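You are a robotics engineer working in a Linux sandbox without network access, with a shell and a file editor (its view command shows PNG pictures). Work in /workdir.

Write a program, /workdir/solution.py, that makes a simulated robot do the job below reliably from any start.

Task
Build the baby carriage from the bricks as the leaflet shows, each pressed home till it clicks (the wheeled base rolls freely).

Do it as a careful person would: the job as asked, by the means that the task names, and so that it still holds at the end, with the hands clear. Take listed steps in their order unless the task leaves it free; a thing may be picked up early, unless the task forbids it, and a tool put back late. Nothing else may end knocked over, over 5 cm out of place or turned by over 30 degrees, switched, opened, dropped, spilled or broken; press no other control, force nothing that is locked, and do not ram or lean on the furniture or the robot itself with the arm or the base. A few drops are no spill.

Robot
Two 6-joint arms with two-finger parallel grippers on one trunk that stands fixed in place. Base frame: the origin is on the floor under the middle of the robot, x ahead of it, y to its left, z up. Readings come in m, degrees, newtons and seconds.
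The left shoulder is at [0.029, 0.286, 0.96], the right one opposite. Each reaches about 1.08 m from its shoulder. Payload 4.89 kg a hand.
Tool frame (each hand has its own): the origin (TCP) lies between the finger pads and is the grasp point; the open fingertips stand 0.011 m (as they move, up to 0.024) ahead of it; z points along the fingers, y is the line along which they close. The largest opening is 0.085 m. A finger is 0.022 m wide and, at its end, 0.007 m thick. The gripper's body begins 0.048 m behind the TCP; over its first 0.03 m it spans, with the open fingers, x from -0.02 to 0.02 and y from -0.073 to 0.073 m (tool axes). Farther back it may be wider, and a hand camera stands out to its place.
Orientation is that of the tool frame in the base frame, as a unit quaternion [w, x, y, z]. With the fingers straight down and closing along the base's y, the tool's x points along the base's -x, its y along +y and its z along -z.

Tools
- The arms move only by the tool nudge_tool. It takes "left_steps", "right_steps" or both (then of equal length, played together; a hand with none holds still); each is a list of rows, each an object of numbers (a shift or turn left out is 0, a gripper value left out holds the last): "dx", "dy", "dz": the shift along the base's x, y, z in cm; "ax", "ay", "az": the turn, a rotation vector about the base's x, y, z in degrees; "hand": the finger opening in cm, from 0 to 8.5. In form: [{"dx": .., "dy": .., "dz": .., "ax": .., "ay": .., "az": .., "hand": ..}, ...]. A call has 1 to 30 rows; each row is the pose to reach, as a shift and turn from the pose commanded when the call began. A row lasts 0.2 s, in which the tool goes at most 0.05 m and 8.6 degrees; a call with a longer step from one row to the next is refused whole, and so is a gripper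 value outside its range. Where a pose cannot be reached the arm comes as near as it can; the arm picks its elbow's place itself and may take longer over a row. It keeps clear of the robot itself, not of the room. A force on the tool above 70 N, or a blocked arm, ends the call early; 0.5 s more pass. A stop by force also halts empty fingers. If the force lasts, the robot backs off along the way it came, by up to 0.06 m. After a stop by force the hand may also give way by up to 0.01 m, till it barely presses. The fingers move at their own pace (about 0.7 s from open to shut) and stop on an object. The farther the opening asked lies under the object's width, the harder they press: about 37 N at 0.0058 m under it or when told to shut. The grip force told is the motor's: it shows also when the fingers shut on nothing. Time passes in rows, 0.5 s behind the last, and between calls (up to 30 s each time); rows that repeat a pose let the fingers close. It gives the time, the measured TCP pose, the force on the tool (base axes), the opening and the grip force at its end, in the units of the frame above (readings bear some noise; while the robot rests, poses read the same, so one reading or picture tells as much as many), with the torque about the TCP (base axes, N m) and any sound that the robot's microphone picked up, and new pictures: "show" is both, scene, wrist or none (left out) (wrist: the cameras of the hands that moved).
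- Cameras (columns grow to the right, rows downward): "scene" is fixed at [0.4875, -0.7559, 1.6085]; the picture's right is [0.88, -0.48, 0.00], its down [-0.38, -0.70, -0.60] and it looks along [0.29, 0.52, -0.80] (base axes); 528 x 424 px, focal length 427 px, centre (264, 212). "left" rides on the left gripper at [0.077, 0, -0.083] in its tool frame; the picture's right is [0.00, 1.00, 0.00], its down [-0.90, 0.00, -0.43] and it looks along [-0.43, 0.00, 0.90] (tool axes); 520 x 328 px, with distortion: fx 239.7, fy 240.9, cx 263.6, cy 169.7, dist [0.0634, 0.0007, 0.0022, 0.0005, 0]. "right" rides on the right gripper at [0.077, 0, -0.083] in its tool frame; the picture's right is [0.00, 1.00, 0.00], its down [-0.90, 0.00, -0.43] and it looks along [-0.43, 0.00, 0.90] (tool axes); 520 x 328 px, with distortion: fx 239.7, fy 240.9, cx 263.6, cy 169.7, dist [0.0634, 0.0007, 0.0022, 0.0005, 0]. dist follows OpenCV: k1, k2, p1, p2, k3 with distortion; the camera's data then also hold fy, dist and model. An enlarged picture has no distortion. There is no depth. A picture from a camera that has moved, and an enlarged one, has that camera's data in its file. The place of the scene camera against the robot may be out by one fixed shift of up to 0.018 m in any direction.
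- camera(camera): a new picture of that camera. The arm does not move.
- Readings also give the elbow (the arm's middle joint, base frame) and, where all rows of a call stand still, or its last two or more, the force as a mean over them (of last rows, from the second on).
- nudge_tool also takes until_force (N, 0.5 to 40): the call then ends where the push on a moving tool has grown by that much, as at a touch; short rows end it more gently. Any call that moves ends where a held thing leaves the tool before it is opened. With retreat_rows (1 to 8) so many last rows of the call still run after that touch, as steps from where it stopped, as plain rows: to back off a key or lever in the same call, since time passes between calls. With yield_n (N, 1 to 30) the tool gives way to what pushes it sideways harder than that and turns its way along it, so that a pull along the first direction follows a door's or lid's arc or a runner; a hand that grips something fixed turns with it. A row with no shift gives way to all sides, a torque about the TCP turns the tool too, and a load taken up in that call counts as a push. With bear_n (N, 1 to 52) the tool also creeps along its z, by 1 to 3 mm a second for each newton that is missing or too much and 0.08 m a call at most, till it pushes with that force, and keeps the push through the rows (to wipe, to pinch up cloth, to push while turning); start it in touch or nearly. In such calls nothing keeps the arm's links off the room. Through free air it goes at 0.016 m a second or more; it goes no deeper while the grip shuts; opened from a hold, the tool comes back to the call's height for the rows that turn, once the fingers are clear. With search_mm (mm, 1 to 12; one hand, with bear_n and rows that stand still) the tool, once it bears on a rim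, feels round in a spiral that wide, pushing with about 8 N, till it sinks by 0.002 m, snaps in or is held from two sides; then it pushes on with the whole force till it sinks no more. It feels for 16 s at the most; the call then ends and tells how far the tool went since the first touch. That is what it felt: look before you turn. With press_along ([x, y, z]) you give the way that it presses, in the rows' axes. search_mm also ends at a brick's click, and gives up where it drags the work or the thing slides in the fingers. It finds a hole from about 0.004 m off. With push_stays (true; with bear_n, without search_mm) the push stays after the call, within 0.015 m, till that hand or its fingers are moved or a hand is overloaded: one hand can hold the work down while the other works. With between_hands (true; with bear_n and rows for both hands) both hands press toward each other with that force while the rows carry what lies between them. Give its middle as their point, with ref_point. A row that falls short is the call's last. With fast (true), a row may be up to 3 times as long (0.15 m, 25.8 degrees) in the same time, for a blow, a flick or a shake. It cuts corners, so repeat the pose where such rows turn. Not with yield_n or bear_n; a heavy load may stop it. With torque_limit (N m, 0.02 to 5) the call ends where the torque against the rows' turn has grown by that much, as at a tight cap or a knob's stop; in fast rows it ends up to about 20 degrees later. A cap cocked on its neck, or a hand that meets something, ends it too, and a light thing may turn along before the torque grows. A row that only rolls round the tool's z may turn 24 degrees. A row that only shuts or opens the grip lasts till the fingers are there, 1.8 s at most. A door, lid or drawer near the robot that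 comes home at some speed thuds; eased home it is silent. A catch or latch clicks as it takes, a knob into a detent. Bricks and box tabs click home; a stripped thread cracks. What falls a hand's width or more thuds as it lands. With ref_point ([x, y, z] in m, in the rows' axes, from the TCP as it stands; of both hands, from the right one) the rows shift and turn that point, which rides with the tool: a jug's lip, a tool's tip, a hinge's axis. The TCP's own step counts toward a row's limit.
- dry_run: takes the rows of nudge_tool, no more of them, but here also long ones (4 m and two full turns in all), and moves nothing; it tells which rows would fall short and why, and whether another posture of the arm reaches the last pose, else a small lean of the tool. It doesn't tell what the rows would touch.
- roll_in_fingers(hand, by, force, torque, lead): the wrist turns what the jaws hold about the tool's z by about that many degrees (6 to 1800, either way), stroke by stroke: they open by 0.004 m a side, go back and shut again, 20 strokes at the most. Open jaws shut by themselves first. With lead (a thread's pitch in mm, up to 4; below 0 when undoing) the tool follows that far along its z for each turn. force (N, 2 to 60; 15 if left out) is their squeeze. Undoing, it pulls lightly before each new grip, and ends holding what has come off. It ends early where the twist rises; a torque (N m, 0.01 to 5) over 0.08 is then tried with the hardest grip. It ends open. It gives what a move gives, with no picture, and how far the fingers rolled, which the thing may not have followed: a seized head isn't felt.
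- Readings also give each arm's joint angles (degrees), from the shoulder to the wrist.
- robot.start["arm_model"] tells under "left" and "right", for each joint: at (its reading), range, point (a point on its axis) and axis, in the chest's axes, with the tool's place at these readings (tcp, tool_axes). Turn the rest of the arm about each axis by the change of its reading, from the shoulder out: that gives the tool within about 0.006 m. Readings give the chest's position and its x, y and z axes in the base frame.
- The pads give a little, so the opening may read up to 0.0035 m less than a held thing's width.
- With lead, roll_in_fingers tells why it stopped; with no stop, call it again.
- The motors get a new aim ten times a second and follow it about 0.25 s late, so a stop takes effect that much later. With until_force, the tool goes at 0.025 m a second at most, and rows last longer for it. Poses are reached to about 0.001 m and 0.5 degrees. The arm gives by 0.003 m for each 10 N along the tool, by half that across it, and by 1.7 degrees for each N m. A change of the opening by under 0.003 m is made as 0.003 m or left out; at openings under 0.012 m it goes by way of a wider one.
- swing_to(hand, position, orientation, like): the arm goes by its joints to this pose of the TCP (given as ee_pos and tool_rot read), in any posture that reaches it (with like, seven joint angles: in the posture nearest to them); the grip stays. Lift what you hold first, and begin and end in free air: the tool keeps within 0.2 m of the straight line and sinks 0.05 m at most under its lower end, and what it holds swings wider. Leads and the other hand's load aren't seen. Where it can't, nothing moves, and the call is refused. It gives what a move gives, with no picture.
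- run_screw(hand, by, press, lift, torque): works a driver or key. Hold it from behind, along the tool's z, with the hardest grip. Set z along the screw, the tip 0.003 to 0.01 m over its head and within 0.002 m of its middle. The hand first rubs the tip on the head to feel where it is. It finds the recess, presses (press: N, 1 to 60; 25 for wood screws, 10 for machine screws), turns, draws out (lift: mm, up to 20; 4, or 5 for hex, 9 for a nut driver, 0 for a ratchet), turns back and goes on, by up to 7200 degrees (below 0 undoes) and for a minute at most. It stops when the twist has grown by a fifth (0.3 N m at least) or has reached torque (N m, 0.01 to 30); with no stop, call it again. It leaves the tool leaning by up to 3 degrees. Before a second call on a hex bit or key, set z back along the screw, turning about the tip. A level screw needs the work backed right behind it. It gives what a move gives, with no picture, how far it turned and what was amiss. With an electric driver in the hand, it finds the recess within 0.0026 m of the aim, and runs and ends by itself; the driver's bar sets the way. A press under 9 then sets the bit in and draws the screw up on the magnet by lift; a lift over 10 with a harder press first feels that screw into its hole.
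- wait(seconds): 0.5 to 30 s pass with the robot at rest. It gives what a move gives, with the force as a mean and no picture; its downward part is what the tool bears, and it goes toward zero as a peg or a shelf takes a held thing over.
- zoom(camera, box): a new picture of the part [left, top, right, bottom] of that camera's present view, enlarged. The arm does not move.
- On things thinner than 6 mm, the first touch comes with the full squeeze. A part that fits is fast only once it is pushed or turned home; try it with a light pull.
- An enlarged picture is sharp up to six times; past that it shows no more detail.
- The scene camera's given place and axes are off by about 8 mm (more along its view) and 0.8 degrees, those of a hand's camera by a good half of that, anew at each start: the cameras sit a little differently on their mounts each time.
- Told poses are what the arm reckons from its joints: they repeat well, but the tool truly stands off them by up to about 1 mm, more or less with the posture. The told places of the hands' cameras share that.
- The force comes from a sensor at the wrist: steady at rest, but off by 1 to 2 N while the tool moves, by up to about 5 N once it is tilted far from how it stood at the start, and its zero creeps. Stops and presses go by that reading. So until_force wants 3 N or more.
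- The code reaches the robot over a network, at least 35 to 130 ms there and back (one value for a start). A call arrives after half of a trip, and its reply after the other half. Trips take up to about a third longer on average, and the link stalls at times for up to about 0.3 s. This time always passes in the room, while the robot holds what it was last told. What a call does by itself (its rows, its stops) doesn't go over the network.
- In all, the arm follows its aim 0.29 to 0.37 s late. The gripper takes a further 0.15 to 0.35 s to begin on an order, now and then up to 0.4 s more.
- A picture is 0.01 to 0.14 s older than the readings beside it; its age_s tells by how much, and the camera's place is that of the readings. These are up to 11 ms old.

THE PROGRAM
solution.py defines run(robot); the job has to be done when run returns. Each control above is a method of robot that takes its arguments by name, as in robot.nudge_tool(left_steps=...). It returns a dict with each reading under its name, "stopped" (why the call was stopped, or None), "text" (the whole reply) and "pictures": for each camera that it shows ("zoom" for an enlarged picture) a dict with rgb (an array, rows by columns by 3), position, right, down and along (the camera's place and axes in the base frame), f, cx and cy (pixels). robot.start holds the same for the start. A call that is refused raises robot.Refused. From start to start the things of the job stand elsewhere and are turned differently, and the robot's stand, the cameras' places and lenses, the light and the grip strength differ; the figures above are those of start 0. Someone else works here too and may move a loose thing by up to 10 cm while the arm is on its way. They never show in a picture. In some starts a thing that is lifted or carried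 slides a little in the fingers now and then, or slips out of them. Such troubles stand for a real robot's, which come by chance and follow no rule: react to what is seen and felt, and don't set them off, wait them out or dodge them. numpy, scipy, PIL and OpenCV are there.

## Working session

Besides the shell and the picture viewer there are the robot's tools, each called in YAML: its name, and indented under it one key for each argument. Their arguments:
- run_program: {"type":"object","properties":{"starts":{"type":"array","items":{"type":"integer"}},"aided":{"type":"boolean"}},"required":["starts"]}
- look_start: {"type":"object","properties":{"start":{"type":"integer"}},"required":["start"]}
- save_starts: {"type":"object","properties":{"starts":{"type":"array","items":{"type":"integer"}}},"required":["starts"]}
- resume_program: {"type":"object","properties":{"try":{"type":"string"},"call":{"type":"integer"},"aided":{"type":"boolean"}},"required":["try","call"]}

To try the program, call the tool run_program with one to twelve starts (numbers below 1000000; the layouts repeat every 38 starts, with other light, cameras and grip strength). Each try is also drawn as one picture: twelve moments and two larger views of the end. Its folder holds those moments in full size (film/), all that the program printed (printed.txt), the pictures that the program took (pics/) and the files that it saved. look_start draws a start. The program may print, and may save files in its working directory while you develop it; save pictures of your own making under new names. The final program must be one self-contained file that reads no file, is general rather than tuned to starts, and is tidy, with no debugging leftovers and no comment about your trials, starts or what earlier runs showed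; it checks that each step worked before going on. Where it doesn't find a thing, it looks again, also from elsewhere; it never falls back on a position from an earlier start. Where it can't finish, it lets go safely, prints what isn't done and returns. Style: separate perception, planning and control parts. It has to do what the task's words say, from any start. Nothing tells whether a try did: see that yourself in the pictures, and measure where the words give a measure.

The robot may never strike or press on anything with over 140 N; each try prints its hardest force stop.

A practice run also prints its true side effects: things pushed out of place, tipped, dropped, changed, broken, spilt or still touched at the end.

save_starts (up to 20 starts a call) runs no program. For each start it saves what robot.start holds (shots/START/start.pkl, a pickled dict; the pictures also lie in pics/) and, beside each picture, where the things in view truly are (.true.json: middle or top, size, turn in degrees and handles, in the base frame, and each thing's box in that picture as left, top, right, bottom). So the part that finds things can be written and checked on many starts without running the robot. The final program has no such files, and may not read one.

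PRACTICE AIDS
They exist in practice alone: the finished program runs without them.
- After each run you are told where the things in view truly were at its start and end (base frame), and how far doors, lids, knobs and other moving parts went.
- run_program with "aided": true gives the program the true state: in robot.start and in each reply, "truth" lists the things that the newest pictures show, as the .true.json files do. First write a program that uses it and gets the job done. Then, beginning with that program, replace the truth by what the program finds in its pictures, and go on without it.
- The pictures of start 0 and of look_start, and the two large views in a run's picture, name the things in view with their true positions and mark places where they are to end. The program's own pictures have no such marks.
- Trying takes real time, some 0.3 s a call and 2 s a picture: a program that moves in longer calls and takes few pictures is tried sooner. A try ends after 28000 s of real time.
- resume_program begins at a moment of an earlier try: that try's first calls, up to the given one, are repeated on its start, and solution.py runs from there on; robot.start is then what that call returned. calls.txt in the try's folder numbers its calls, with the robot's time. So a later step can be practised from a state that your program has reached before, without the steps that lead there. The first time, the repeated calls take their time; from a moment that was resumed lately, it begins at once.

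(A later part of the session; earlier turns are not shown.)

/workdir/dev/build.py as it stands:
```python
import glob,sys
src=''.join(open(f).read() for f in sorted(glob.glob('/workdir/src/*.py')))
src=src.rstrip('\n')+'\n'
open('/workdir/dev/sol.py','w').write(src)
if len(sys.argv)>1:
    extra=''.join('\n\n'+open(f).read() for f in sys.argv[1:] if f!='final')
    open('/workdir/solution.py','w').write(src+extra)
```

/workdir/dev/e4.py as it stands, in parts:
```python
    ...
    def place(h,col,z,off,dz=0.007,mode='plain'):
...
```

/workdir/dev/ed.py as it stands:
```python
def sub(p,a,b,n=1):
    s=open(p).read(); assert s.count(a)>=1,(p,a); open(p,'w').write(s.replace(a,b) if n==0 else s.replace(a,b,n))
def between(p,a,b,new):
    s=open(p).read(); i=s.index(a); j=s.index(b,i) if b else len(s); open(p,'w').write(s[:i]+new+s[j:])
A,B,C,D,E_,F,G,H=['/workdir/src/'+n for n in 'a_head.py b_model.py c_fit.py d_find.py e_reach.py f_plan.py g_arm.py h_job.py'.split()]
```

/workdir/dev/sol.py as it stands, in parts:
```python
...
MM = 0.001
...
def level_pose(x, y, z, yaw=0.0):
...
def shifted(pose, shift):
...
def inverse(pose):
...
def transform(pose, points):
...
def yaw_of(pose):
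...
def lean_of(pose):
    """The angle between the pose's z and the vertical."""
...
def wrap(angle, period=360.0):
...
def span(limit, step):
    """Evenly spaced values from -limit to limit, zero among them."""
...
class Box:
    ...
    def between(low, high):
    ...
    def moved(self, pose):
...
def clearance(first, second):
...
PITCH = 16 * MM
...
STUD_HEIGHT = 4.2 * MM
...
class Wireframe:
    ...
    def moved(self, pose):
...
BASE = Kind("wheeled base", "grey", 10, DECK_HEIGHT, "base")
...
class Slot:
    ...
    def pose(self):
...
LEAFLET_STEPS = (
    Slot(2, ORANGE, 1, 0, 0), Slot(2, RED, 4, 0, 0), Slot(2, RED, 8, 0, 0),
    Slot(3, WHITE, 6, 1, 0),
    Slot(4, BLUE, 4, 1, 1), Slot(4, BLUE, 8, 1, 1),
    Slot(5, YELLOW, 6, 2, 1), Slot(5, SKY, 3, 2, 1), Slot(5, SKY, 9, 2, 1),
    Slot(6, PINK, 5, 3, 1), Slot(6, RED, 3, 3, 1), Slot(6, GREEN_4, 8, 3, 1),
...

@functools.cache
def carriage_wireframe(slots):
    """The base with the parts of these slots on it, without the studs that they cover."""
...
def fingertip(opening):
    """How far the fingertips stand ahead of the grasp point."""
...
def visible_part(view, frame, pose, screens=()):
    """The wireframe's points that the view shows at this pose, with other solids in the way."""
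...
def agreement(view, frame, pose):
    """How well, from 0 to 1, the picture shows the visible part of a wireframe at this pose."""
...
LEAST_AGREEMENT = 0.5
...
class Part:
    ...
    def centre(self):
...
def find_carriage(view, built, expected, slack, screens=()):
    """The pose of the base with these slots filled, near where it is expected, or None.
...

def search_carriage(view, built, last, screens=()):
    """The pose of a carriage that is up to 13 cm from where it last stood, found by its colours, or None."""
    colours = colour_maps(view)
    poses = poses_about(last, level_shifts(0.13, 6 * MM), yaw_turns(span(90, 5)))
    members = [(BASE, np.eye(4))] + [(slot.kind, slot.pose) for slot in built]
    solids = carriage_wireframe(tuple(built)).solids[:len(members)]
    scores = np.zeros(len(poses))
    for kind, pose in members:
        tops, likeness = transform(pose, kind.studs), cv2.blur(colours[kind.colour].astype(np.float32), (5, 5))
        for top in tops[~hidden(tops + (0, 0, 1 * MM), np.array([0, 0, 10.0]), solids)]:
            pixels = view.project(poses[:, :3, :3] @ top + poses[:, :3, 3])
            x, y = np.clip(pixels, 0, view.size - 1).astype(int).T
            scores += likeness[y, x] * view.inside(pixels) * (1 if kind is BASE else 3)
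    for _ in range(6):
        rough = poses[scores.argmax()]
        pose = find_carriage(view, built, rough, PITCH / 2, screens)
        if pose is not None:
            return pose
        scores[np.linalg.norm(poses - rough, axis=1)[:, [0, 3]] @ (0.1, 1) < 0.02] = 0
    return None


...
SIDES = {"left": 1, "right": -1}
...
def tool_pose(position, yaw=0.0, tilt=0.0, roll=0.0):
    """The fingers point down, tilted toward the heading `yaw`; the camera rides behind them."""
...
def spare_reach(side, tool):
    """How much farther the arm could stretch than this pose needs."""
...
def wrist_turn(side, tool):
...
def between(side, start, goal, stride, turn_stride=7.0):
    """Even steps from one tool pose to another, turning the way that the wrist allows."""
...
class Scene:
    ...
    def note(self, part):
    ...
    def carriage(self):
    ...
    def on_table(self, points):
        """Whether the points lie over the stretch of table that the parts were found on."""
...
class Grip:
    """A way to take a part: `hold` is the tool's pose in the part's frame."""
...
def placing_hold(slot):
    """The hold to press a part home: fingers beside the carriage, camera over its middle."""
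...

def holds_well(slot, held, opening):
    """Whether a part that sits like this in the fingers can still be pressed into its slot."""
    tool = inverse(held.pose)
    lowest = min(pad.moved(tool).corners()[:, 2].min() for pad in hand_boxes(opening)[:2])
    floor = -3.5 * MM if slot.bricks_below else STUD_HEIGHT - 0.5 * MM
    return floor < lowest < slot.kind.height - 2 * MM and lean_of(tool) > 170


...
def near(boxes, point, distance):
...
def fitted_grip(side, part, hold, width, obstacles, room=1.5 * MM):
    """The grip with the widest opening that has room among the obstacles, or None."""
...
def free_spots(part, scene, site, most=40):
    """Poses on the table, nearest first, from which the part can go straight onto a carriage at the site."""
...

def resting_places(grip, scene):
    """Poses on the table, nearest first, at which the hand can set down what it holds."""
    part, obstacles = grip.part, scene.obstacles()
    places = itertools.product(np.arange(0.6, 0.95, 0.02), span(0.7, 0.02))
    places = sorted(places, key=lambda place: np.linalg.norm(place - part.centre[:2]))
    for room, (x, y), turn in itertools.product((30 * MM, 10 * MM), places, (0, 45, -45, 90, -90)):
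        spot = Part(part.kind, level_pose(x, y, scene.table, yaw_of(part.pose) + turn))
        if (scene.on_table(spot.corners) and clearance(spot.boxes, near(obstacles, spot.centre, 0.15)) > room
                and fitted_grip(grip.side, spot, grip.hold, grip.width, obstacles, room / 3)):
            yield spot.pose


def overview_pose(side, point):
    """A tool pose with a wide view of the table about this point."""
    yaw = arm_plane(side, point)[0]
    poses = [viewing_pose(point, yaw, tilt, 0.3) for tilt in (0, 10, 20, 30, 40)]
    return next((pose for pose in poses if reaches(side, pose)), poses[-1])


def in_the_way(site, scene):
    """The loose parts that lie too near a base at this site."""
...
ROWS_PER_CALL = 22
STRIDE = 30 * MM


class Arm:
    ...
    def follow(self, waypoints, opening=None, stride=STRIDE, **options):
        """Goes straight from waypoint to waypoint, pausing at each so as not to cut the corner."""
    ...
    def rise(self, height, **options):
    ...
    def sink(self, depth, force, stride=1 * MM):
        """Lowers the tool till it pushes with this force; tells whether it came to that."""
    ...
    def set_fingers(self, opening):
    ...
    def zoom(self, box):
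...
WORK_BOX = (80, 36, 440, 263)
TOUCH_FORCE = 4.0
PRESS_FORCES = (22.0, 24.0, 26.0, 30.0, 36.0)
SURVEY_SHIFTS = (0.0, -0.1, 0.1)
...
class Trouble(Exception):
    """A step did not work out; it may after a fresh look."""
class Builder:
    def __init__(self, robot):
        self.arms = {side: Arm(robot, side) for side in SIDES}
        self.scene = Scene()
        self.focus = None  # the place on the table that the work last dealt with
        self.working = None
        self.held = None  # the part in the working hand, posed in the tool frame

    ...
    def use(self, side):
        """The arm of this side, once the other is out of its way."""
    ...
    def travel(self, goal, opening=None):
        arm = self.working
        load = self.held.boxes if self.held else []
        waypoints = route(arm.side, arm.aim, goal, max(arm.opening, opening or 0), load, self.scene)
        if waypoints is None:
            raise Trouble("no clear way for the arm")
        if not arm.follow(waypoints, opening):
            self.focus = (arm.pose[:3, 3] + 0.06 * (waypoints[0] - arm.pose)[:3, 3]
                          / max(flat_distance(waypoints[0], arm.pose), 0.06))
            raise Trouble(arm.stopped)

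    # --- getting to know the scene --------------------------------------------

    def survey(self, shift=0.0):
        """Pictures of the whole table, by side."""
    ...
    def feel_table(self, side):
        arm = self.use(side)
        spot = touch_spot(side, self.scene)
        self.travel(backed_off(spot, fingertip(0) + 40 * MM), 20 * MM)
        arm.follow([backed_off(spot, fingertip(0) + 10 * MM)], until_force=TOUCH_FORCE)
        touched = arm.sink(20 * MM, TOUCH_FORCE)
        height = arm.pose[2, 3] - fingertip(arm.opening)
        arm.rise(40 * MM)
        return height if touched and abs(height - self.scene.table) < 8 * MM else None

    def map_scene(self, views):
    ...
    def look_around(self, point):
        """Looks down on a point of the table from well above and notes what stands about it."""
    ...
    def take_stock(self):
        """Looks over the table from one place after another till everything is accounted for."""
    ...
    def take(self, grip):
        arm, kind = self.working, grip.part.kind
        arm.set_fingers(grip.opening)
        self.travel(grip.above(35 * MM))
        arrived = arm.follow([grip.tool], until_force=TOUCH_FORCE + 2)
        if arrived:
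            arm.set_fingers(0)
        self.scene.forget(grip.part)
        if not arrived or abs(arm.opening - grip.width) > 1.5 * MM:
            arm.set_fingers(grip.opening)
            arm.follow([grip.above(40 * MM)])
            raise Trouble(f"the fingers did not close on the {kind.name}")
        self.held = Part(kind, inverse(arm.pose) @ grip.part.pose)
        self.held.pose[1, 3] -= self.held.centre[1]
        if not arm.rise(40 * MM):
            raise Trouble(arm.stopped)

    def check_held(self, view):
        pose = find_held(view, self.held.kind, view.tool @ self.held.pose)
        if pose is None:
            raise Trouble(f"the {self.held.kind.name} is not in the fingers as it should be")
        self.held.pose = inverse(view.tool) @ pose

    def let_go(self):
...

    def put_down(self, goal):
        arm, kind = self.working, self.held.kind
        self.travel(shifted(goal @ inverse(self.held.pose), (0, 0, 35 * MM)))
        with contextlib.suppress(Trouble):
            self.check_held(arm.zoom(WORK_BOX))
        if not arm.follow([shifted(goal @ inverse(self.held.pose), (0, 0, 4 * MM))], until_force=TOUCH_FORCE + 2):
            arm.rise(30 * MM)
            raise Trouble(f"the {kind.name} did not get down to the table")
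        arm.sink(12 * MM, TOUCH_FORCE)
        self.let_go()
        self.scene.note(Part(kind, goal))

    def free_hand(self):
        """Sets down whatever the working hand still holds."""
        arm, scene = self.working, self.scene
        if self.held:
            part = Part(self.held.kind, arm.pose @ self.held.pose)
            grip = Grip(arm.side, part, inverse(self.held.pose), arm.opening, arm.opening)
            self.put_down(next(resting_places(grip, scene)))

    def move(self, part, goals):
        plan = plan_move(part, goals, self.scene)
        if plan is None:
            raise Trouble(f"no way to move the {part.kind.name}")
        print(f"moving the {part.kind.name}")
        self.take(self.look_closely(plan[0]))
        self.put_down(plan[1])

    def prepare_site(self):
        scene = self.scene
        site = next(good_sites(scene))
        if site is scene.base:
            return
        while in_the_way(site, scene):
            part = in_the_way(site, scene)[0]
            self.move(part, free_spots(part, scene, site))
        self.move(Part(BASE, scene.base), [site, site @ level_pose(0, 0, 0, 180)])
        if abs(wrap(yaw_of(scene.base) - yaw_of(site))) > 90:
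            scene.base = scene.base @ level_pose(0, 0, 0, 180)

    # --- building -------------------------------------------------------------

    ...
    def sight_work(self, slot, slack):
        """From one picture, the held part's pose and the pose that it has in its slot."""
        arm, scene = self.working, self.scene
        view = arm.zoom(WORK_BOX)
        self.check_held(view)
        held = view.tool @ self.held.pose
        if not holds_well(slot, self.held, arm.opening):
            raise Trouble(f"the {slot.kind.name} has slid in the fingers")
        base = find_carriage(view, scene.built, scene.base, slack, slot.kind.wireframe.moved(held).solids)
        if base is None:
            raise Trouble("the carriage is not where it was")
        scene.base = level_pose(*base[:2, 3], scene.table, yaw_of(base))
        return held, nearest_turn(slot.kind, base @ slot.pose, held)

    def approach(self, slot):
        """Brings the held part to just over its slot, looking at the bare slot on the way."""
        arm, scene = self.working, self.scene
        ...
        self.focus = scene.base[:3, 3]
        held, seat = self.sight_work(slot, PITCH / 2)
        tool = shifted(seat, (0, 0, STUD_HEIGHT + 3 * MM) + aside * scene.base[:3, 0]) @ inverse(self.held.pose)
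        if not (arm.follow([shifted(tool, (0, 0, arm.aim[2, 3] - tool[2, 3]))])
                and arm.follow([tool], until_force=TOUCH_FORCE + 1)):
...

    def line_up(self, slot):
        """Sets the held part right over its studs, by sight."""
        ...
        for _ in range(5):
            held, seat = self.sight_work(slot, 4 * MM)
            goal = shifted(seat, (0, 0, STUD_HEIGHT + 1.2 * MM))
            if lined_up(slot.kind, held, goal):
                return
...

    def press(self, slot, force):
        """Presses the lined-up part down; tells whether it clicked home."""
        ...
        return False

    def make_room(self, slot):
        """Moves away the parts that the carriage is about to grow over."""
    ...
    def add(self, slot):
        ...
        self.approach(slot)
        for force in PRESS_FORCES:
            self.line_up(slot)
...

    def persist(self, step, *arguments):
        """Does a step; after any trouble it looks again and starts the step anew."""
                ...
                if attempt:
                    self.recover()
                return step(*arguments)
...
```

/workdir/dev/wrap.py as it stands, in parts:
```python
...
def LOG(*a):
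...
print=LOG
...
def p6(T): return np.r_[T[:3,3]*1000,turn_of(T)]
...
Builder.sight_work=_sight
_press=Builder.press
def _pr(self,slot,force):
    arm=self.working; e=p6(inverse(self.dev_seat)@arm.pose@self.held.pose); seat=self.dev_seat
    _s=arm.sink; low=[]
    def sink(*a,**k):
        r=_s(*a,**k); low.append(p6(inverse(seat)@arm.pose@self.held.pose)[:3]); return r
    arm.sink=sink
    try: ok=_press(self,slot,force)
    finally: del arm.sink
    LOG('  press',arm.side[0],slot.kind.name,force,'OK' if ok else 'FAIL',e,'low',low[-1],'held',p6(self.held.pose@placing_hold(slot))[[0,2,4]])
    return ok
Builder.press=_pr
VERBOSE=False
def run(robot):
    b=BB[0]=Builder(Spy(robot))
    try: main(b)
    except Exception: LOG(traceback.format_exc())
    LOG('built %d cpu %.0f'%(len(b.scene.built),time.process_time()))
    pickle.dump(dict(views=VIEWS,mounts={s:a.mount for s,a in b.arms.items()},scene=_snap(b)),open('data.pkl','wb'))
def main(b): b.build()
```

```bash
cd /workdir; python3 - <<'E'
import sys; sys.path.insert(0,'dev')
from ed import *
sub(B,'''@functools.cache
def carriage_wireframe''','''def studs_under(slot):
    """How many studs go into the part of this slot."""
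    feet = np.vstack([BASE.studs] + [transform(other.pose, other.kind.studs) for other in LEAFLET_STEPS])
    local = np.abs(transform(inverse(slot.pose), feet))
    return int((local < (slot.kind.length / 2, slot.kind.width / 2, 1 * MM)).all(1).sum())


@functools.cache
def carriage_wireframe''')
sub(F,'''def holds_well(''','''def pressing_force(slot):
    return max(21.0, 10.0 + 2.7 * studs_under(slot))


def thumb_pose(side, base, slot):
    """The pose in which the shut fingers touch the studs of the part in this slot."""
    top = transform(base @ slot.pose, slot.kind.studs.mean(0)) + (0, 0, STUD_HEIGHT + fingertip(0))
    top += np.sign(5 - slot.column) * slot.inward * base[:3, 0]
    return max((tool_pose(top, yaw_of(base) + turn) for turn in (0, 180)), key=lambda tool: -abs(wrist_turn(side, tool)))


def holds_well(''')
sub(D,'''def search_carriage(''','''def slot_agreement(view, built, slot, base):
    """How well the view shows the part of this slot, one of those built, in its place."""
    screens = carriage_wireframe(tuple(other for other in built if other is not slot)).moved(base).solids
    frame = visible_part(view, slot.kind.wireframe, base @ slot.pose, screens)
    return agreement(view, frame, base @ slot.pose)


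def search_carriage(''')
sub(H,"PRESS_FORCES = (22.0, 24.0, 26.0, 30.0, 36.0)","HARD_PRESS = 45.0")
sub(H,"        self.focus = None","        self.origin = None  # where that part came from\n        self.focus = None")
sub(H,'''        self.held.pose[1, 3] -= self.held.centre[1]
''','''        self.held.pose[1, 3] -= self.held.centre[1]
        self.origin = grip.part.pose
''')
between(H,'    def put_down(','    def move(','''    def put_down(self, goal):
        """Sets the held part down on the table; tells whether the place was free."""
        arm, kind = self.working, self.held.kind
        self.travel(shifted(goal @ inverse(self.held.pose), (0, 0, 35 * MM)))
        with contextlib.suppress(Trouble):
            self.check_held(arm.zoom(WORK_BOX))
        self.focus = goal[:3, 3]
        arm.follow([shifted(goal @ inverse(self.held.pose), (0, 0, 4 * MM))], until_force=TOUCH_FORCE + 2)
        self.check_grip()
        if arm.stopped:
            arm.rise(30 * MM)
            return False
        arm.sink(12 * MM, TOUCH_FORCE)
        self.let_go()
        self.scene.note(Part(kind, goal))
        return True

    def free_hand(self):
        """Sets down whatever the working hand still holds, if possible where it came from."""
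        arm, scene = self.working, self.scene
        if not self.held:
            return
        part = Part(self.held.kind, arm.pose @ self.held.pose)
        grip = Grip(arm.side, part, inverse(self.held.pose), arm.opening, arm.opening)
        for goal in itertools.islice(resting_places(grip, self.origin, scene), 4):
            if self.put_down(goal):
                return
        raise Trouble(f"no place to set down the {part.kind.name}")

''')
sub(H,'''        self.put_down(plan[1])
''','''        if not self.put_down(plan[1]):
            self.free_hand()
            self.focus = plan[1][:3, 3]
            raise Trouble(f"something lies where the {part.kind.name} was to go")
''')
sub(H,'''    def check_held(self, view):''','''    def check_grip(self):
        """Notices when the held part has slipped out."""
        if self.held and self.working.opening < 3 * MM:
            kind, self.held = self.held.kind, None
            raise Trouble(f"the {kind.name} slipped out of the fingers")

    def check_held(self, view):''')
sub(H,'''        if not arm.rise(40 * MM):
            raise Trouble(arm.stopped)
''','''        arm.rise(40 * MM)
        self.check_grip()
''')
sub(H,'''            raise Trouble(arm.stopped)

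    # --- getting to know''','''            self.check_grip()
            raise Trouble(arm.stopped)

    # --- getting to know''')
sub(H,'''            self.move(part, free_spots(part, scene, site))
''','''            self.move(part, free_spots(part, scene, site))
        self.use(max(SIDES, key=lambda side: spare_reach(side, tool_pose(site[:3, 3]))))
        self.look_around(site[:3, 3])
        if in_the_way(site, scene):
            raise Trouble("something new lies on the building site")
''')
between(H,'    def press(self, slot, force):','    def make_room','''    def press(self, force):
        """Presses down with this force and eases off again; tells whether something clicked."""
        arm = self.working
        clicks = arm.clicks
        if not arm.sink(6 * MM + force / ARM_STIFFNESS, force, stride=2 * MM):
            arm.rise(arm.pose[2, 3] - arm.aim[2, 3])
        return arm.clicks > clicks

    def offset_from_seat(self, slot):
        """The held part's pose in the frame of its slot, by sight, or None."""
        try:
            held, seat = self.sight_work(slot, 4 * MM)
        except Trouble:
            return None
        return inverse(seat) @ held

    def press_home(self, slot):
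        """Presses the held part into its slot and lets go of it; tells whether it clicked."""
        arm = self.working
        for attempt in range(5):
            self.line_up(slot)
            clicked = self.press(pressing_force(slot) + 2 * attempt)
            if not clicked:
                offset = self.offset_from_seat(slot)
                if offset is not None and (offset[2, 3] < STUD_HEIGHT - 1 * MM or np.hypot(*offset[:2, 3]) < 0.4 * MM):
                    clicked = self.press(HARD_PRESS)
            if not clicked:
                arm.rise(4 * MM)
                self.check_grip()
                offset = self.offset_from_seat(slot)
                if offset is not None and offset[2, 3] > STUD_HEIGHT + 1 * MM:
                    continue
                arm.sink(8 * MM, TOUCH_FORCE + 4)
            self.let_go()
            return clicked
        raise Trouble(f"the {slot.kind.name} does not go onto its studs")

    def thumb_home(self, slot):
        """Presses on a part that sticks part way in its slot, with the shut fingertips."""
        arm = self.working
        tool = thumb_pose(arm.side, self.scene.base, slot)
        arm.follow([shifted(tool, (0, 0, 25 * MM))])
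        arm.set_fingers(0)
        arm.follow([shifted(tool, (0, 0, 5 * MM))], until_force=TOUCH_FORCE)
        clicked = self.press(HARD_PRESS)
        arm.rise(35 * MM)
        return clicked

    def shows_in_place(self, slot):
        """Whether the hand's camera shows the part of this slot on the carriage."""
        arm, scene = self.working, self.scene
        built = scene.built + [slot]
        view = arm.zoom(WORK_BOX)
        base = find_carriage(view, built, scene.base, 5 * MM)
        return base is not None and slot_agreement(view, built, slot, base) > LEAST_AGREEMENT

''')
between(H,'        for force in PRESS_FORCES:','    def persist','''        clicked = self.press_home(slot) or self.thumb_home(slot)
        if not (self.shows_in_place(slot) or clicked):
            raise Trouble(f"the {slot.kind.name} is not in its slot")
        self.scene.built.append(slot)

    def recover(self, thorough):
        if self.working:
            if self.working.opening < 3 * MM:
                self.held = None
            if not (self.held and self.held.kind is BASE):
                self.look_around(self.focus)
            self.free_hand()
        if thorough:
            self.map_scene(self.survey())
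        self.take_stock()

''')
sub(H,"self.recover()","self.recover(thorough=attempt % 3 == 0)")
sub(H,'''        if not holds_well(slot, self.held, arm.opening):
            raise Trouble(f"the {slot.kind.name} has slid in the fingers")
''','')
sub(H,'''        held, seat = self.sight_work(slot, PITCH / 2)
''','''        held, seat = self.sight_work(slot, PITCH / 2)
        self.check_hold(slot)
''')
sub(H,'''            held, seat = self.sight_work(slot, 4 * MM)
            goal =''','''            held, seat = self.sight_work(slot, 4 * MM)
            self.check_hold(slot)
            goal =''')
sub(H,'''    def approach(self, slot):''','''    def check_hold(self, slot):
        if not holds_well(slot, self.held, self.working.opening):
            raise Trouble(f"the {slot.kind.name} has slid in the fingers")

    def approach(self, slot):''')
sub(G,"STRIDE = 30 * MM","STRIDE = 30 * MM\nARM_STIFFNESS = 1100.0  # newtons per metre, at its softest")
between(F,'def resting_places(','def overview_pose','''def resting_places(grip, origin, scene):
    """Poses on the table at which the hand can set down what it holds: its origin, then others near by."""
    part, obstacles = grip.part, scene.obstacles()

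    def fits(pose, room):
        spot = Part(part.kind, pose)
        return (clearance(spot.boxes, near(obstacles, spot.centre, 0.15)) > room
                and fitted_grip(grip.side, spot, grip.hold, grip.width, obstacles, room / 3))

    if lean_of(origin) < 1 and abs(origin[2, 3] - scene.table) < 3 * MM and fits(origin, 8 * MM):
        yield origin
    places = itertools.product(np.arange(0.6, 0.95, 0.04), span(0.7, 0.04))
    places = sorted(places, key=lambda place: np.linalg.norm(place - part.centre[:2]))
    for room, (x, y) in itertools.product((30 * MM, 10 * MM), places):
        poses = [level_pose(x, y, scene.table, yaw_of(part.pose) + turn) for turn in (0, 45, -45, 90, -90)]
        yield from itertools.islice(
            (pose for pose in poses if scene.on_table(transform(pose, part.kind.corners)) and fits(pose, room)), 1)


''')
W='/workdir/dev/wrap.py'
between(W,'_press=Builder.press','VERBOSE=False','''_press=Builder.press
def _pr(self,force):
    arm=self.working
    if not self.held:
        ok=_press(self,force); LOG('  thumb',ok); return ok
    seat=self.dev_seat; e=p6(inverse(seat)@arm.pose@self.held.pose)
    ok=_press(self,force)
    LOG('  press',arm.side[0],self.held.kind.name,force,'OK' if ok else 'FAIL',e,'low',p6(inverse(seat)@arm.pose@self.held.pose)[:3],'stop',bool(arm.stopped))
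    return ok
Builder.press=_pr
_ofs=Builder.offset_from_seat
def _o(self,slot):
    r=_ofs(self,slot); LOG('     offset',None if r is None else p6(r),'held',p6(self.held.pose@placing_hold(slot))[[0,2,4]]); return r
Builder.offset_from_seat=_o
_sip=Builder.shows_in_place
def _s(self,slot):
    r=_sip(self,slot)
    if not r: LOG('  NOT SHOWN',slot.kind.name)
    return r
Builder.shows_in_place=_s
''')
E
python3 dev/build.py dev/wrap.py; python3 -c "
import sys; sys.path.insert(0,'dev')
from sol import *
print([(s.kind.colour,studs_under(s),pressing_force(s)) for s in LEAFLET_STEPS])"; python3 -m pyflakes dev/sol.py
```

```text
[('orange', 4, 21.0), ('red', 4, 21.0), ('red', 4, 21.0), ('white', 8, 31.6), ('blue', 6, 26.200000000000003), ('blue', 6, 26.200000000000003), ('yellow', 8, 31.6), ('sky', 4, 21.0), ('sky', 4, 21.0), ('pink', 4, 21.0), ('red', 4, 21.0), ('green', 8, 31.6), ('green', 4, 21.0), ('green', 4, 21.0), ('red', 2, 21.0), ('green', 6, 26.200000000000003), ('black', 4, 21.0)]
python3.13: No module named pyflakes
```

run_program:
  starts: [38,42,44,48,39,40]
  aided: true

```text
start 38: the program ran to its end; ended at 967 s after 687 calls; force stops 0; side effects: none; picture: runs/018_start38/film.png
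truly, at the start (base frame, m): grey wheeled base middle [0.855, -0.144, 0.758], turned -145.0 degrees; red two-by-two brick middle [0.919, -0.408, 0.752], turned 99.0 degrees; red two-by-two brick middle [0.761, -0.513, 0.752], turned -14.0 degrees; orange round brick middle [0.791, 0.134, 0.752], turned 101.0 degrees; white two-by-six building plate middle [0.819, -0.313, 0.745], turned -156.0 degrees; blue two-by-four brick middle [0.906, 0.229, 0.752], turned -32.0 degrees; blue two-by-four brick middle [0.936, -0.293, 0.752], turned 47.0 degrees; light blue two-by-two brick middle [0.676, -0.108, 0.752], turned -153.0 degrees; yellow two-by-four brick middle [0.803, 0.015, 0.752], turned 74.0 degrees; light blue two-by-two brick middle [0.896, -0.517, 0.752], turned 69.0 degrees; pink two-by-two building plate middle [0.69, -0.02, 0.745], turned 178.0 degrees; red two-by-two brick middle [0.687, 0.043, 0.752], turned 93.0 degrees; light green two-by-four brick middle [0.695, 0.202, 0.752], turned 103.0 degrees; red two-by-two brick middle [0.686, -0.593, 0.752], turned 93.0 degrees; light green two-by-three brick middle [0.819, 0.2, 0.752], turned 154.0 degrees; light green two-by-two sloped brick middle [0.8, -0.621, 0.752], turned 7.0 degrees
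truly, at the end (base frame, m): grey wheeled base middle [0.768, -0.052, 0.758], turned -137.0 degrees; red two-by-two brick middle [0.757, -0.063, 0.784], turned -137.0 degrees; orange round brick middle [0.722, -0.096, 0.784], turned -47.0 degrees; white two-by-six building plate middle [0.78, -0.041, 0.797], turned -137.0 degrees; blue two-by-four brick middle [0.757, -0.063, 0.809], turned -137.0 degrees; blue two-by-four brick middle [0.804, -0.019, 0.809], turned 43.0 degrees; light blue two-by-two brick middle [0.745, -0.074, 0.828], turned 43.0 degrees; yellow two-by-four brick middle [0.78, -0.041, 0.829], turned -137.0 degrees; light blue two-by-two brick middle [0.815, -0.008, 0.829], turned 133.0 degrees; pink two-by-two building plate middle [0.769, -0.052, 0.841], turned 43.0 degrees; red two-by-two brick middle [0.803, -0.019, 0.784], turned 133.0 degrees; light green two-by-four brick middle [0.804, -0.019, 0.848], turned -137.0 degrees; red two-by-two brick middle [0.745, -0.074, 0.848], turned -47.0 degrees; light green two-by-three brick middle [0.786, -0.036, 0.867], turned -137.0 degrees; light green two-by-two sloped brick middle [0.815, -0.009, 0.867], turned 43.0 degrees; black two-by-four brick middle [0.733, -0.085, 0.886], turned -47.0 degrees

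start 42: the program ran to its end; ended at 401 s after 256 calls; force stops 0; side effects: pram is still touched; picture: runs/018_start42/film.png
truly, at the start (base frame, m): grey wheeled base middle [0.841, -0.061, 0.758], turned -8.0 degrees; red two-by-two brick middle [0.656, -0.283, 0.752], turned -36.0 degrees; red two-by-two brick middle [0.973, -0.437, 0.752], turned 27.0 degrees; orange round brick middle [0.715, 0.153, 0.752], turned 24.0 degrees; white two-by-six building plate middle [0.748, -0.221, 0.745], turned -36.0 degrees; blue two-by-four brick middle [0.907, 0.221, 0.752], turned -89.0 degrees; blue two-by-four brick middle [0.764, -0.524, 0.752], turned 28.0 degrees; light blue two-by-two brick middle [0.676, -0.026, 0.752], turned -5.0 degrees; yellow two-by-four brick middle [0.759, 0.234, 0.752], turned -121.0 degrees; light blue two-by-two brick middle [0.908, -0.291, 0.752], turned 70.0 degrees; pink two-by-two building plate middle [0.835, 0.147, 0.745], turned 65.0 degrees; red two-by-two brick middle [0.895, 0.15, 0.752], turned -87.0 degrees; light green two-by-four brick middle [0.698, -0.097, 0.752], turned 140.0 degrees; red two-by-two brick middle [0.808, -0.418, 0.752], turned -162.0 degrees; light green two-by-three brick middle [0.973, 0.16, 0.752], turned 45.0 degrees; light green two-by-two sloped brick middle [0.991, -0.123, 0.752], turned 35.0 degrees
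truly, at the end (base frame, m): grey wheeled base middle [0.76, 0.02, 0.758], turned -89.0 degrees; red two-by-two brick middle [0.973, -0.437, 0.752], turned 27.0 degrees; orange round brick middle [0.761, -0.044, 0.784], turned -90.0 degrees; white two-by-six building plate middle [0.76, 0.036, 0.797], turned 91.0 degrees; blue two-by-four brick middle [0.76, 0.068, 0.81], turned 91.0 degrees; blue two-by-four brick middle [0.761, 0.004, 0.809], turned -89.0 degrees; light blue two-by-two brick middle [0.676, -0.026, 0.752], turned -5.0 degrees; yellow two-by-four brick middle [0.846, 0.221, 0.752], turned -140.0 degrees; light blue two-by-two brick middle [0.908, -0.291, 0.752], turned 70.0 degrees; pink two-by-two building plate middle [0.835, 0.147, 0.745], turned 65.0 degrees; red two-by-two brick middle [0.895, 0.15, 0.752], turned -87.0 degrees; light green two-by-four brick middle [0.698, -0.097, 0.752], turned 140.0 degrees; light green two-by-three brick middle [0.973, 0.16, 0.752], turned 45.0 degrees; light green two-by-two sloped brick middle [0.991, -0.123, 0.752], turned 35.0 degrees; black two-by-four brick middle [0.927, 0.328, 0.752], turned -178.0 degrees; light green two-by-three sloped brick middle [0.636, -0.188, 0.752], turned 97.0 degrees

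start 44: the program ran to its end; ended at 881 s after 545 calls; force stops 0; side effects: none; picture: runs/018_start44/film.png
truly, at the start (base frame, m): grey wheeled base middle [0.909, -0.195, 0.758], turned 135.0 degrees; red two-by-two brick middle [0.796, -0.036, 0.752], turned -61.0 degrees; red two-by-two brick middle [0.718, -0.037, 0.752], turned -143.0 degrees; orange round brick middle [0.669, 0.043, 0.752], turned -169.0 degrees; white two-by-six building plate middle [0.737, -0.181, 0.745], turned 56.0 degrees; blue two-by-four brick middle [0.966, 0.327, 0.752], turned 91.0 degrees; blue two-by-four brick middle [0.883, -0.034, 0.752], turned 4.0 degrees; light blue two-by-two brick middle [0.877, 0.297, 0.752], turned 157.0 degrees; yellow two-by-four brick middle [0.731, 0.037, 0.752], turned -106.0 degrees; light blue two-by-two brick middle [0.768, -0.317, 0.752], turned 82.0 degrees; pink two-by-two building plate middle [0.795, 0.141, 0.745], turned -60.0 degrees; red two-by-two brick middle [0.71, 0.337, 0.752], turned -84.0 degrees; light green two-by-four brick middle [0.802, 0.34, 0.752], turned -25.0 degrees; red two-by-two brick middle [0.901, -0.358, 0.752], turned -152.0 degrees; light green two-by-three brick middle [0.721, 0.173, 0.752], turned 147.0 degrees; light green two-by-two sloped brick middle [0.712, -0.354, 0.752], turned 175.0 degrees
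truly, at the end (base frame, m): grey wheeled base middle [0.739, 0.082, 0.758], turned 121.0 degrees; red two-by-two brick middle [0.756, 0.055, 0.848], turned -59.0 degrees; red two-by-two brick middle [0.715, 0.123, 0.784], turned -59.0 degrees; orange round brick middle [0.772, 0.027, 0.784], turned 121.0 degrees; white two-by-six building plate middle [0.731, 0.096, 0.797], turned 121.0 degrees; blue two-by-four brick middle [0.715, 0.123, 0.809], turned 121.0 degrees; blue two-by-four brick middle [0.747, 0.068, 0.809], turned -59.0 degrees; light blue two-by-two brick middle [0.707, 0.137, 0.829], turned -59.0 degrees; yellow two-by-four brick middle [0.731, 0.096, 0.829], turned -59.0 degrees; light blue two-by-two brick middle [0.756, 0.055, 0.829], turned 31.0 degrees; pink two-by-two building plate middle [0.74, 0.082, 0.841], turned -149.0 degrees; red two-by-two brick middle [0.747, 0.068, 0.784], turned -149.0 degrees; light green two-by-four brick middle [0.715, 0.123, 0.848], turned 121.0 degrees; red two-by-two brick middle [0.764, 0.041, 0.867], turned 121.0 degrees; light green two-by-three brick middle [0.727, 0.103, 0.867], turned -59.0 degrees; light green two-by-two sloped brick middle [0.707, 0.137, 0.867], turned 121.0 degrees

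start 48: the program ran to its end; ended at 444 s after 270 calls; force stops 0; side effects: pram is still touched; picture: runs/018_start48/film.png
truly, at the start (base frame, m): grey wheeled base middle [0.936, 0.0, 0.758], turned 78.0 degrees; red two-by-two brick middle [0.873, -0.452, 0.752], turned 91.0 degrees; red two-by-two brick middle [0.757, 0.002, 0.752], turned 16.0 degrees; orange round brick middle [0.802, 0.31, 0.752], turned 109.0 degrees; white two-by-six building plate middle [0.794, -0.079, 0.745], turned -136.0 degrees; blue two-by-four brick middle [0.682, 0.138, 0.752], turned 17.0 degrees; blue two-by-four brick middle [0.732, -0.382, 0.752], turned -125.0 degrees; light blue two-by-two brick middle [0.823, 0.064, 0.752], turned 85.0 degrees; yellow two-by-four brick middle [0.879, 0.132, 0.752], turned 169.0 degrees; light blue two-by-two brick middle [0.847, -0.365, 0.752], turned 123.0 degrees; pink two-by-two building plate middle [0.692, 0.337, 0.745], turned 37.0 degrees; red two-by-two brick middle [0.82, 0.209, 0.752], turned 36.0 degrees; light green two-by-four brick middle [0.7, 0.254, 0.752], turned 139.0 degrees; red two-by-two brick middle [0.677, -0.103, 0.752], turned -20.0 degrees; light green two-by-three brick middle [0.979, 0.33, 0.752], turned -171.0 degrees; light green two-by-two sloped brick middle [0.943, -0.196, 0.752], turned 12.0 degrees
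truly, at the end (base frame, m): grey wheeled base middle [0.74, 0.02, 0.758], turned 90.0 degrees; red two-by-two brick middle [0.84, -0.12, 0.752], turned 16.0 degrees; orange round brick middle [0.741, -0.044, 0.784], turned 0.0 degrees; white two-by-six building plate middle [0.74, 0.036, 0.797], turned -90.0 degrees; blue two-by-four brick middle [0.74, 0.068, 0.809], turned 91.0 degrees; blue two-by-four brick middle [0.74, 0.004, 0.809], turned 91.0 degrees; light blue two-by-two brick middle [0.823, 0.064, 0.752], turned 85.0 degrees; yellow two-by-four brick middle [0.879, 0.132, 0.752], turned 169.0 degrees; light blue two-by-two brick middle [0.847, -0.365, 0.752], turned 123.0 degrees; pink two-by-two building plate middle [0.692, 0.337, 0.745], turned 37.0 degrees; red two-by-two brick middle [0.82, 0.209, 0.752], turned 36.0 degrees; light green two-by-four brick middle [0.7, 0.254, 0.752], turned 139.0 degrees; red two-by-two brick middle [0.74, 0.004, 0.784], turned -90.0 degrees; light green two-by-three brick middle [0.979, 0.33, 0.752], turned -171.0 degrees; light green two-by-two sloped brick middle [0.943, -0.196, 0.752], turned 12.0 degrees; black two-by-four brick middle [0.907, 0.245, 0.752], turned 176.0 degrees

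start 39: the program ran to its end; ended at 791 s after 519 calls; force stops 0; side effects: pram is still touched; picture: runs/018_start39/film.png
truly, at the start (base frame, m): grey wheeled base middle [0.878, -0.209, 0.758], turned -96.0 degrees; red two-by-two brick middle [0.634, -0.283, 0.752], turned -68.0 degrees; red two-by-two brick middle [0.74, -0.318, 0.752], turned -2.0 degrees; orange round brick middle [0.791, 0.557, 0.752], turned -45.0 degrees; white two-by-six building plate middle [0.894, -0.063, 0.745], turned 132.0 degrees; blue two-by-four brick middle [0.885, 0.079, 0.752], turned -64.0 degrees; blue two-by-four brick middle [0.637, -0.072, 0.752], turned 162.0 degrees; light blue two-by-two brick middle [0.838, 0.268, 0.752], turned -41.0 degrees; yellow two-by-four brick middle [0.709, 0.08, 0.752], turned -6.0 degrees; light blue two-by-two brick middle [0.774, -0.463, 0.752], turned 9.0 degrees; pink two-by-two building plate middle [0.881, 0.179, 0.745], turned 167.0 degrees; red two-by-two brick middle [0.801, 0.034, 0.752], turned 105.0 degrees; light green two-by-four brick middle [1.017, 0.346, 0.752], turned 149.0 degrees; red two-by-two brick middle [0.73, -0.058, 0.752], turned 140.0 degrees; light green two-by-three brick middle [0.818, 0.197, 0.752], turned -28.0 degrees; light green two-by-two sloped brick middle [0.696, -0.498, 0.752], turned 169.0 degrees
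truly, at the end (base frame, m): grey wheeled base middle [0.701, -0.14, 0.758], turned -134.0 degrees; red two-by-two brick middle [0.634, -0.283, 0.752], turned -68.0 degrees; red two-by-two brick middle [0.69, -0.151, 0.784], turned -134.0 degrees; orange round brick middle [0.657, -0.186, 0.784], turned 137.0 degrees; white two-by-six building plate middle [0.712, -0.128, 0.797], turned -134.0 degrees; blue two-by-four brick middle [0.734, -0.105, 0.809], turned 47.0 degrees; blue two-by-four brick middle [0.69, -0.151, 0.809], turned 46.0 degrees; light blue two-by-two brick middle [0.747, -0.093, 0.836], turned 47.0 degrees; yellow two-by-four brick middle [0.712, -0.128, 0.829], turned 46.0 degrees; light blue two-by-two brick middle [0.679, -0.163, 0.829], turned -134.0 degrees; pink two-by-two building plate middle [0.881, 0.179, 0.745], turned 167.0 degrees; red two-by-two brick middle [0.801, 0.034, 0.752], turned 105.0 degrees; light green two-by-four brick middle [1.017, 0.346, 0.752], turned 149.0 degrees; red two-by-two brick middle [0.734, -0.105, 0.784], turned -134.0 degrees; light green two-by-three brick middle [0.818, 0.197, 0.752], turned -28.0 degrees; light green two-by-two sloped brick middle [0.696, -0.498, 0.752], turned 169.0 degrees

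start 40: the program ran to its end; ended at 349 s after 230 calls; force stops 0; side effects: pram is still touched; picture: runs/018_start40/film.png
truly, at the start (base frame, m): grey wheeled base middle [0.815, -0.092, 0.758], turned 77.0 degrees; red two-by-two brick middle [0.653, -0.062, 0.752], turned -115.0 degrees; red two-by-two brick middle [0.936, -0.158, 0.752], turned 78.0 degrees; orange round brick middle [0.694, 0.053, 0.752], turned -144.0 degrees; white two-by-six building plate middle [0.934, -0.287, 0.745], turned 102.0 degrees; blue two-by-four brick middle [0.783, 0.285, 0.752], turned 57.0 degrees; blue two-by-four brick middle [0.72, -0.279, 0.752], turned 0.0 degrees; light blue two-by-two brick middle [0.79, 0.366, 0.752], turned -102.0 degrees; yellow two-by-four brick middle [0.956, -0.061, 0.752], turned -88.0 degrees; light blue two-by-two brick middle [0.707, -0.378, 0.752], turned -107.0 degrees; pink two-by-two building plate middle [0.709, 0.223, 0.745], turned -18.0 degrees; red two-by-two brick middle [0.782, 0.076, 0.752], turned -123.0 degrees; light green two-by-four brick middle [0.822, 0.433, 0.752], turned -43.0 degrees; red two-by-two brick middle [0.711, -0.21, 0.752], turned -176.0 degrees; light green two-by-three brick middle [0.844, 0.1, 0.752], turned -92.0 degrees; light green two-by-two sloped brick middle [0.646, -0.224, 0.752], turned -48.0 degrees
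truly, at the end (base frame, m): grey wheeled base middle [0.761, -0.056, 0.758], turned 60.0 degrees; red two-by-two brick middle [0.786, -0.015, 0.784], turned -31.0 degrees; red two-by-two brick middle [0.936, -0.158, 0.752], turned 78.0 degrees; orange round brick middle [0.729, -0.112, 0.784], turned 60.0 degrees; white two-by-six building plate middle [0.769, -0.043, 0.797], turned -121.0 degrees; blue two-by-four brick middle [0.783, 0.285, 0.752], turned 57.0 degrees; blue two-by-four brick middle [0.753, -0.07, 0.813], turned -120.0 degrees; light blue two-by-two brick middle [0.79, 0.366, 0.752], turned -102.0 degrees; yellow two-by-four brick middle [0.88, -0.1, 0.752], turned -88.0 degrees; light blue two-by-two brick middle [0.707, -0.378, 0.752], turned -107.0 degrees; pink two-by-two building plate middle [0.709, 0.223, 0.745], turned -18.0 degrees; red two-by-two brick middle [0.782, 0.076, 0.752], turned -123.0 degrees; light green two-by-four brick middle [0.822, 0.433, 0.752], turned -43.0 degrees; red two-by-two brick middle [0.753, -0.07, 0.784], turned 60.0 degrees; light green two-by-three brick middle [0.844, 0.1, 0.752], turned -92.0 degrees; light green two-by-two sloped brick middle [0.646, -0.224, 0.752], turned -48.0 degrees
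```

```bash
cd /workdir; python3 dev/rep.py 018
```

```text
== 018_start38 ok 17 fail 5
    103.4 #57 v25 moving the yellow 2x4 brick
    131.1 #72 v27 moving the light blue 2x2 brick
    159.2 #89 v30 moving the wheeled base
    487.7 #319 v73 trouble: the light blue 2x2 brick has slid in the fingers
    529.6 #346 v79 moving the pink 2x2 plate
    648.1 #421 v93      offset [-0.3   0.91  4.36 -0.01 -0.29 -0.71] held [-8.58 -0.78  0.35]
    649.4 #423 v94      offset [-0.06  0.19  6.96 -0.31  0.1  -0.58] held [-8.57 -0.81  0.54]
    702.6 #461 v101 trouble: the green 2x2 slope slipped out of the fingers
    744.9 #499 v109      offset [-0.11 -0.63  5.42  0.27  0.05  0.03] held [ 0.44 -1.32  6.75]
    746.1 #501 v110      offset [-0.75  0.09  9.49  0.3   0.03  0.19] held [ 0.45 -1.22  6.75]
    750.0 #505 v112      offset [-1.16 -0.04  6.7   0.06  0.24  0.12] held [ 1.24 -2.51  7.1 ]
    751.3 #507 v113      offset [-0.23  0.45  9.2   0.27 -0.    0.09] held [ 0.56 -1.81  6.82]
    778.0 #539 v119      offset [ 0.45 -0.39  6.99  0.13  0.69 -0.08] held [ 0.79 -4.34  8.24]
    779.2 #541 v120      offset [-1.78  0.03 11.49 -0.05  0.81 -0.28] held [ 1.5  -4.63  8.38]
    806.3 #573 v126      offset [ 4.7  -0.04  3.54 -0.13  1.25 -0.47] held [-3.6  -1.91  9.38]
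    807.5 #575 v127      offset [ 3.69  0.48  6.94 -0.08  1.38 -0.42] held [-3.22 -2.68  9.54]
    815.1 #581 v129 moving the green 2x3 slope
    966.6 #687 v148 built 17 cpu 80
== 018_start39 ok 8 fail 1
    100.5 #57 v25 moving the red 2x2 brick
    138.6 #75 v28 moving the wheeled base
    258.0 #157 v43      offset [0.05 1.44 4.62 1.52 0.37 0.27] held [-3.56 -1.62  0.31]
    259.1 #159 v44      offset [-0.04  0.23  7.79 -0.34  0.48  0.39] held [-4.54 -0.69 -1.08]
    462.8 #312 v74 trouble: the light blue 2x2 brick has slid in the fingers
    497.0 #333 v79 trouble: the light blue 2x2 brick has slid in the fingers
    530.8 #354 v84 trouble: the light blue 2x2 brick has slid in the fingers
    561.8 #381 v98 looking for: green 2x3 slope
    625.1 #415 v113 trouble: the light blue 2x2 brick has slid in the fingers
    658.7 #436 v118 trouble: the light blue 2x2 brick has slid in the fingers
    692.5 #457 v123 trouble: the light blue 2x2 brick has slid in the fingers
    757.6 #498 v140 trouble: the light blue 2x2 brick has slid in the fingers
    791.4 #519 v145 trouble: the light blue 2x2 brick has slid in the fingers
    791.4 #519 v145 Traceback (most recent call last):
       2024, in run
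       2028, in main
       1963, in build
       1956, in persist
   <run_path>.Trouble: too many tries
    791.4 #519 v145 built 8 cpu 116
== 018_start40 ok 4 fail 2
    114.1 #59 v26 moving the wheeled base
    137.2 #73 v28 moving the yellow 2x4 brick
    254.4 #154 v44      offset [-0.61  0.36  3.66 -0.38  0.17  0.01] held [-4.06  0.44 -0.34]
    255.8 #156 v45      offset [ 0.09  0.86  6.97 -0.39  0.25  0.03] held [-4.17  0.38 -0.43]
    348.5 #229 v59      offset [ 0.21  0.02  2.74  0.38 -0.1   0.1 ] held [ 0.09 -0.97  0.47]
    348.5 #229 v59 Traceback (most recent call last):
       2024, in run
       2028, in main
       1963, in build
       1953, in persist
       1931, in add
       1886, in press_home
       2007, in _pr
       1865, in press
       1502, in sink
       1498, in rise
       1495, in follow
       1483, in play
       1977, in call
       67, in call
       53, in _answer
   Refused: 45.0 is not a number from 0.5 to 40
    348.5 #229 v59 built 4 cpu 45
== 018_start42 ok 5 fail 1
    110.3 #60 v26 moving the wheeled base
    346.3 #219 v55 trouble: the fingers did not close on the blue 2x4 brick
    349.6 #221 v56 moving the blue 2x4 brick
    400.4 #255 v62      offset [-0.21  0.1   0.2   0.18 -0.28 -0.09] held [-10.23  -0.24  -0.13]
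    400.4 #255 v62 Traceback (most recent call last):
       2024, in run
       2028, in main
       1963, in build
       1953, in persist
       1931, in add
       1886, in press_home
       2007, in _pr
       1865, in press
       1502, in sink
       1498, in rise
       1495, in follow
       1483, in play
       1977, in call
       67, in call
       53, in _answer
   Refused: 45.0 is not a number from 0.5 to 40
    400.4 #255 v62 built 5 cpu 47
== 018_start44 ok 17 fail 0
    105.9 #55 v24 moving the green 2x3 brick
    135.4 #70 v26 moving the yellow 2x4 brick
    171.9 #88 v29 moving the wheeled base
    690.4 #435 v96 moving the green 2x2 slope
    821.8 #511 v110 moving the black 2x4 brick
    880.9 #545 v116 built 17 cpu 68
== 018_start48 ok 5 fail 1
    107.2 #57 v25 moving the green 2x3 slope
    137.5 #72 v27 moving the red 2x2 brick
    177.6 #91 v30 moving the wheeled base
    187.5 #94 v31 trouble: no room to take the wheeled base
    202.5 #99 v33 moving the wheeled base
    443.2 #269 v65      offset [-0.07 -0.21 -0.   -0.31  0.67 -0.27] held [-0.88 -1.38 -0.07]
    443.2 #269 v65 Traceback (most recent call last):
       2024, in run
       2028, in main
       1963, in build
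       1953, in persist
       1931, in add
       1886, in press_home
       2007, in _pr
       1865, in press
       1502, in sink
       1498, in rise
       1495, in follow
       1483, in play
       1977, in call
       67, in call
       53, in _answer
   Refused: 45.0 is not a number from 0.5 to 40
    443.2 #269 v65 built 5 cpu 55
```

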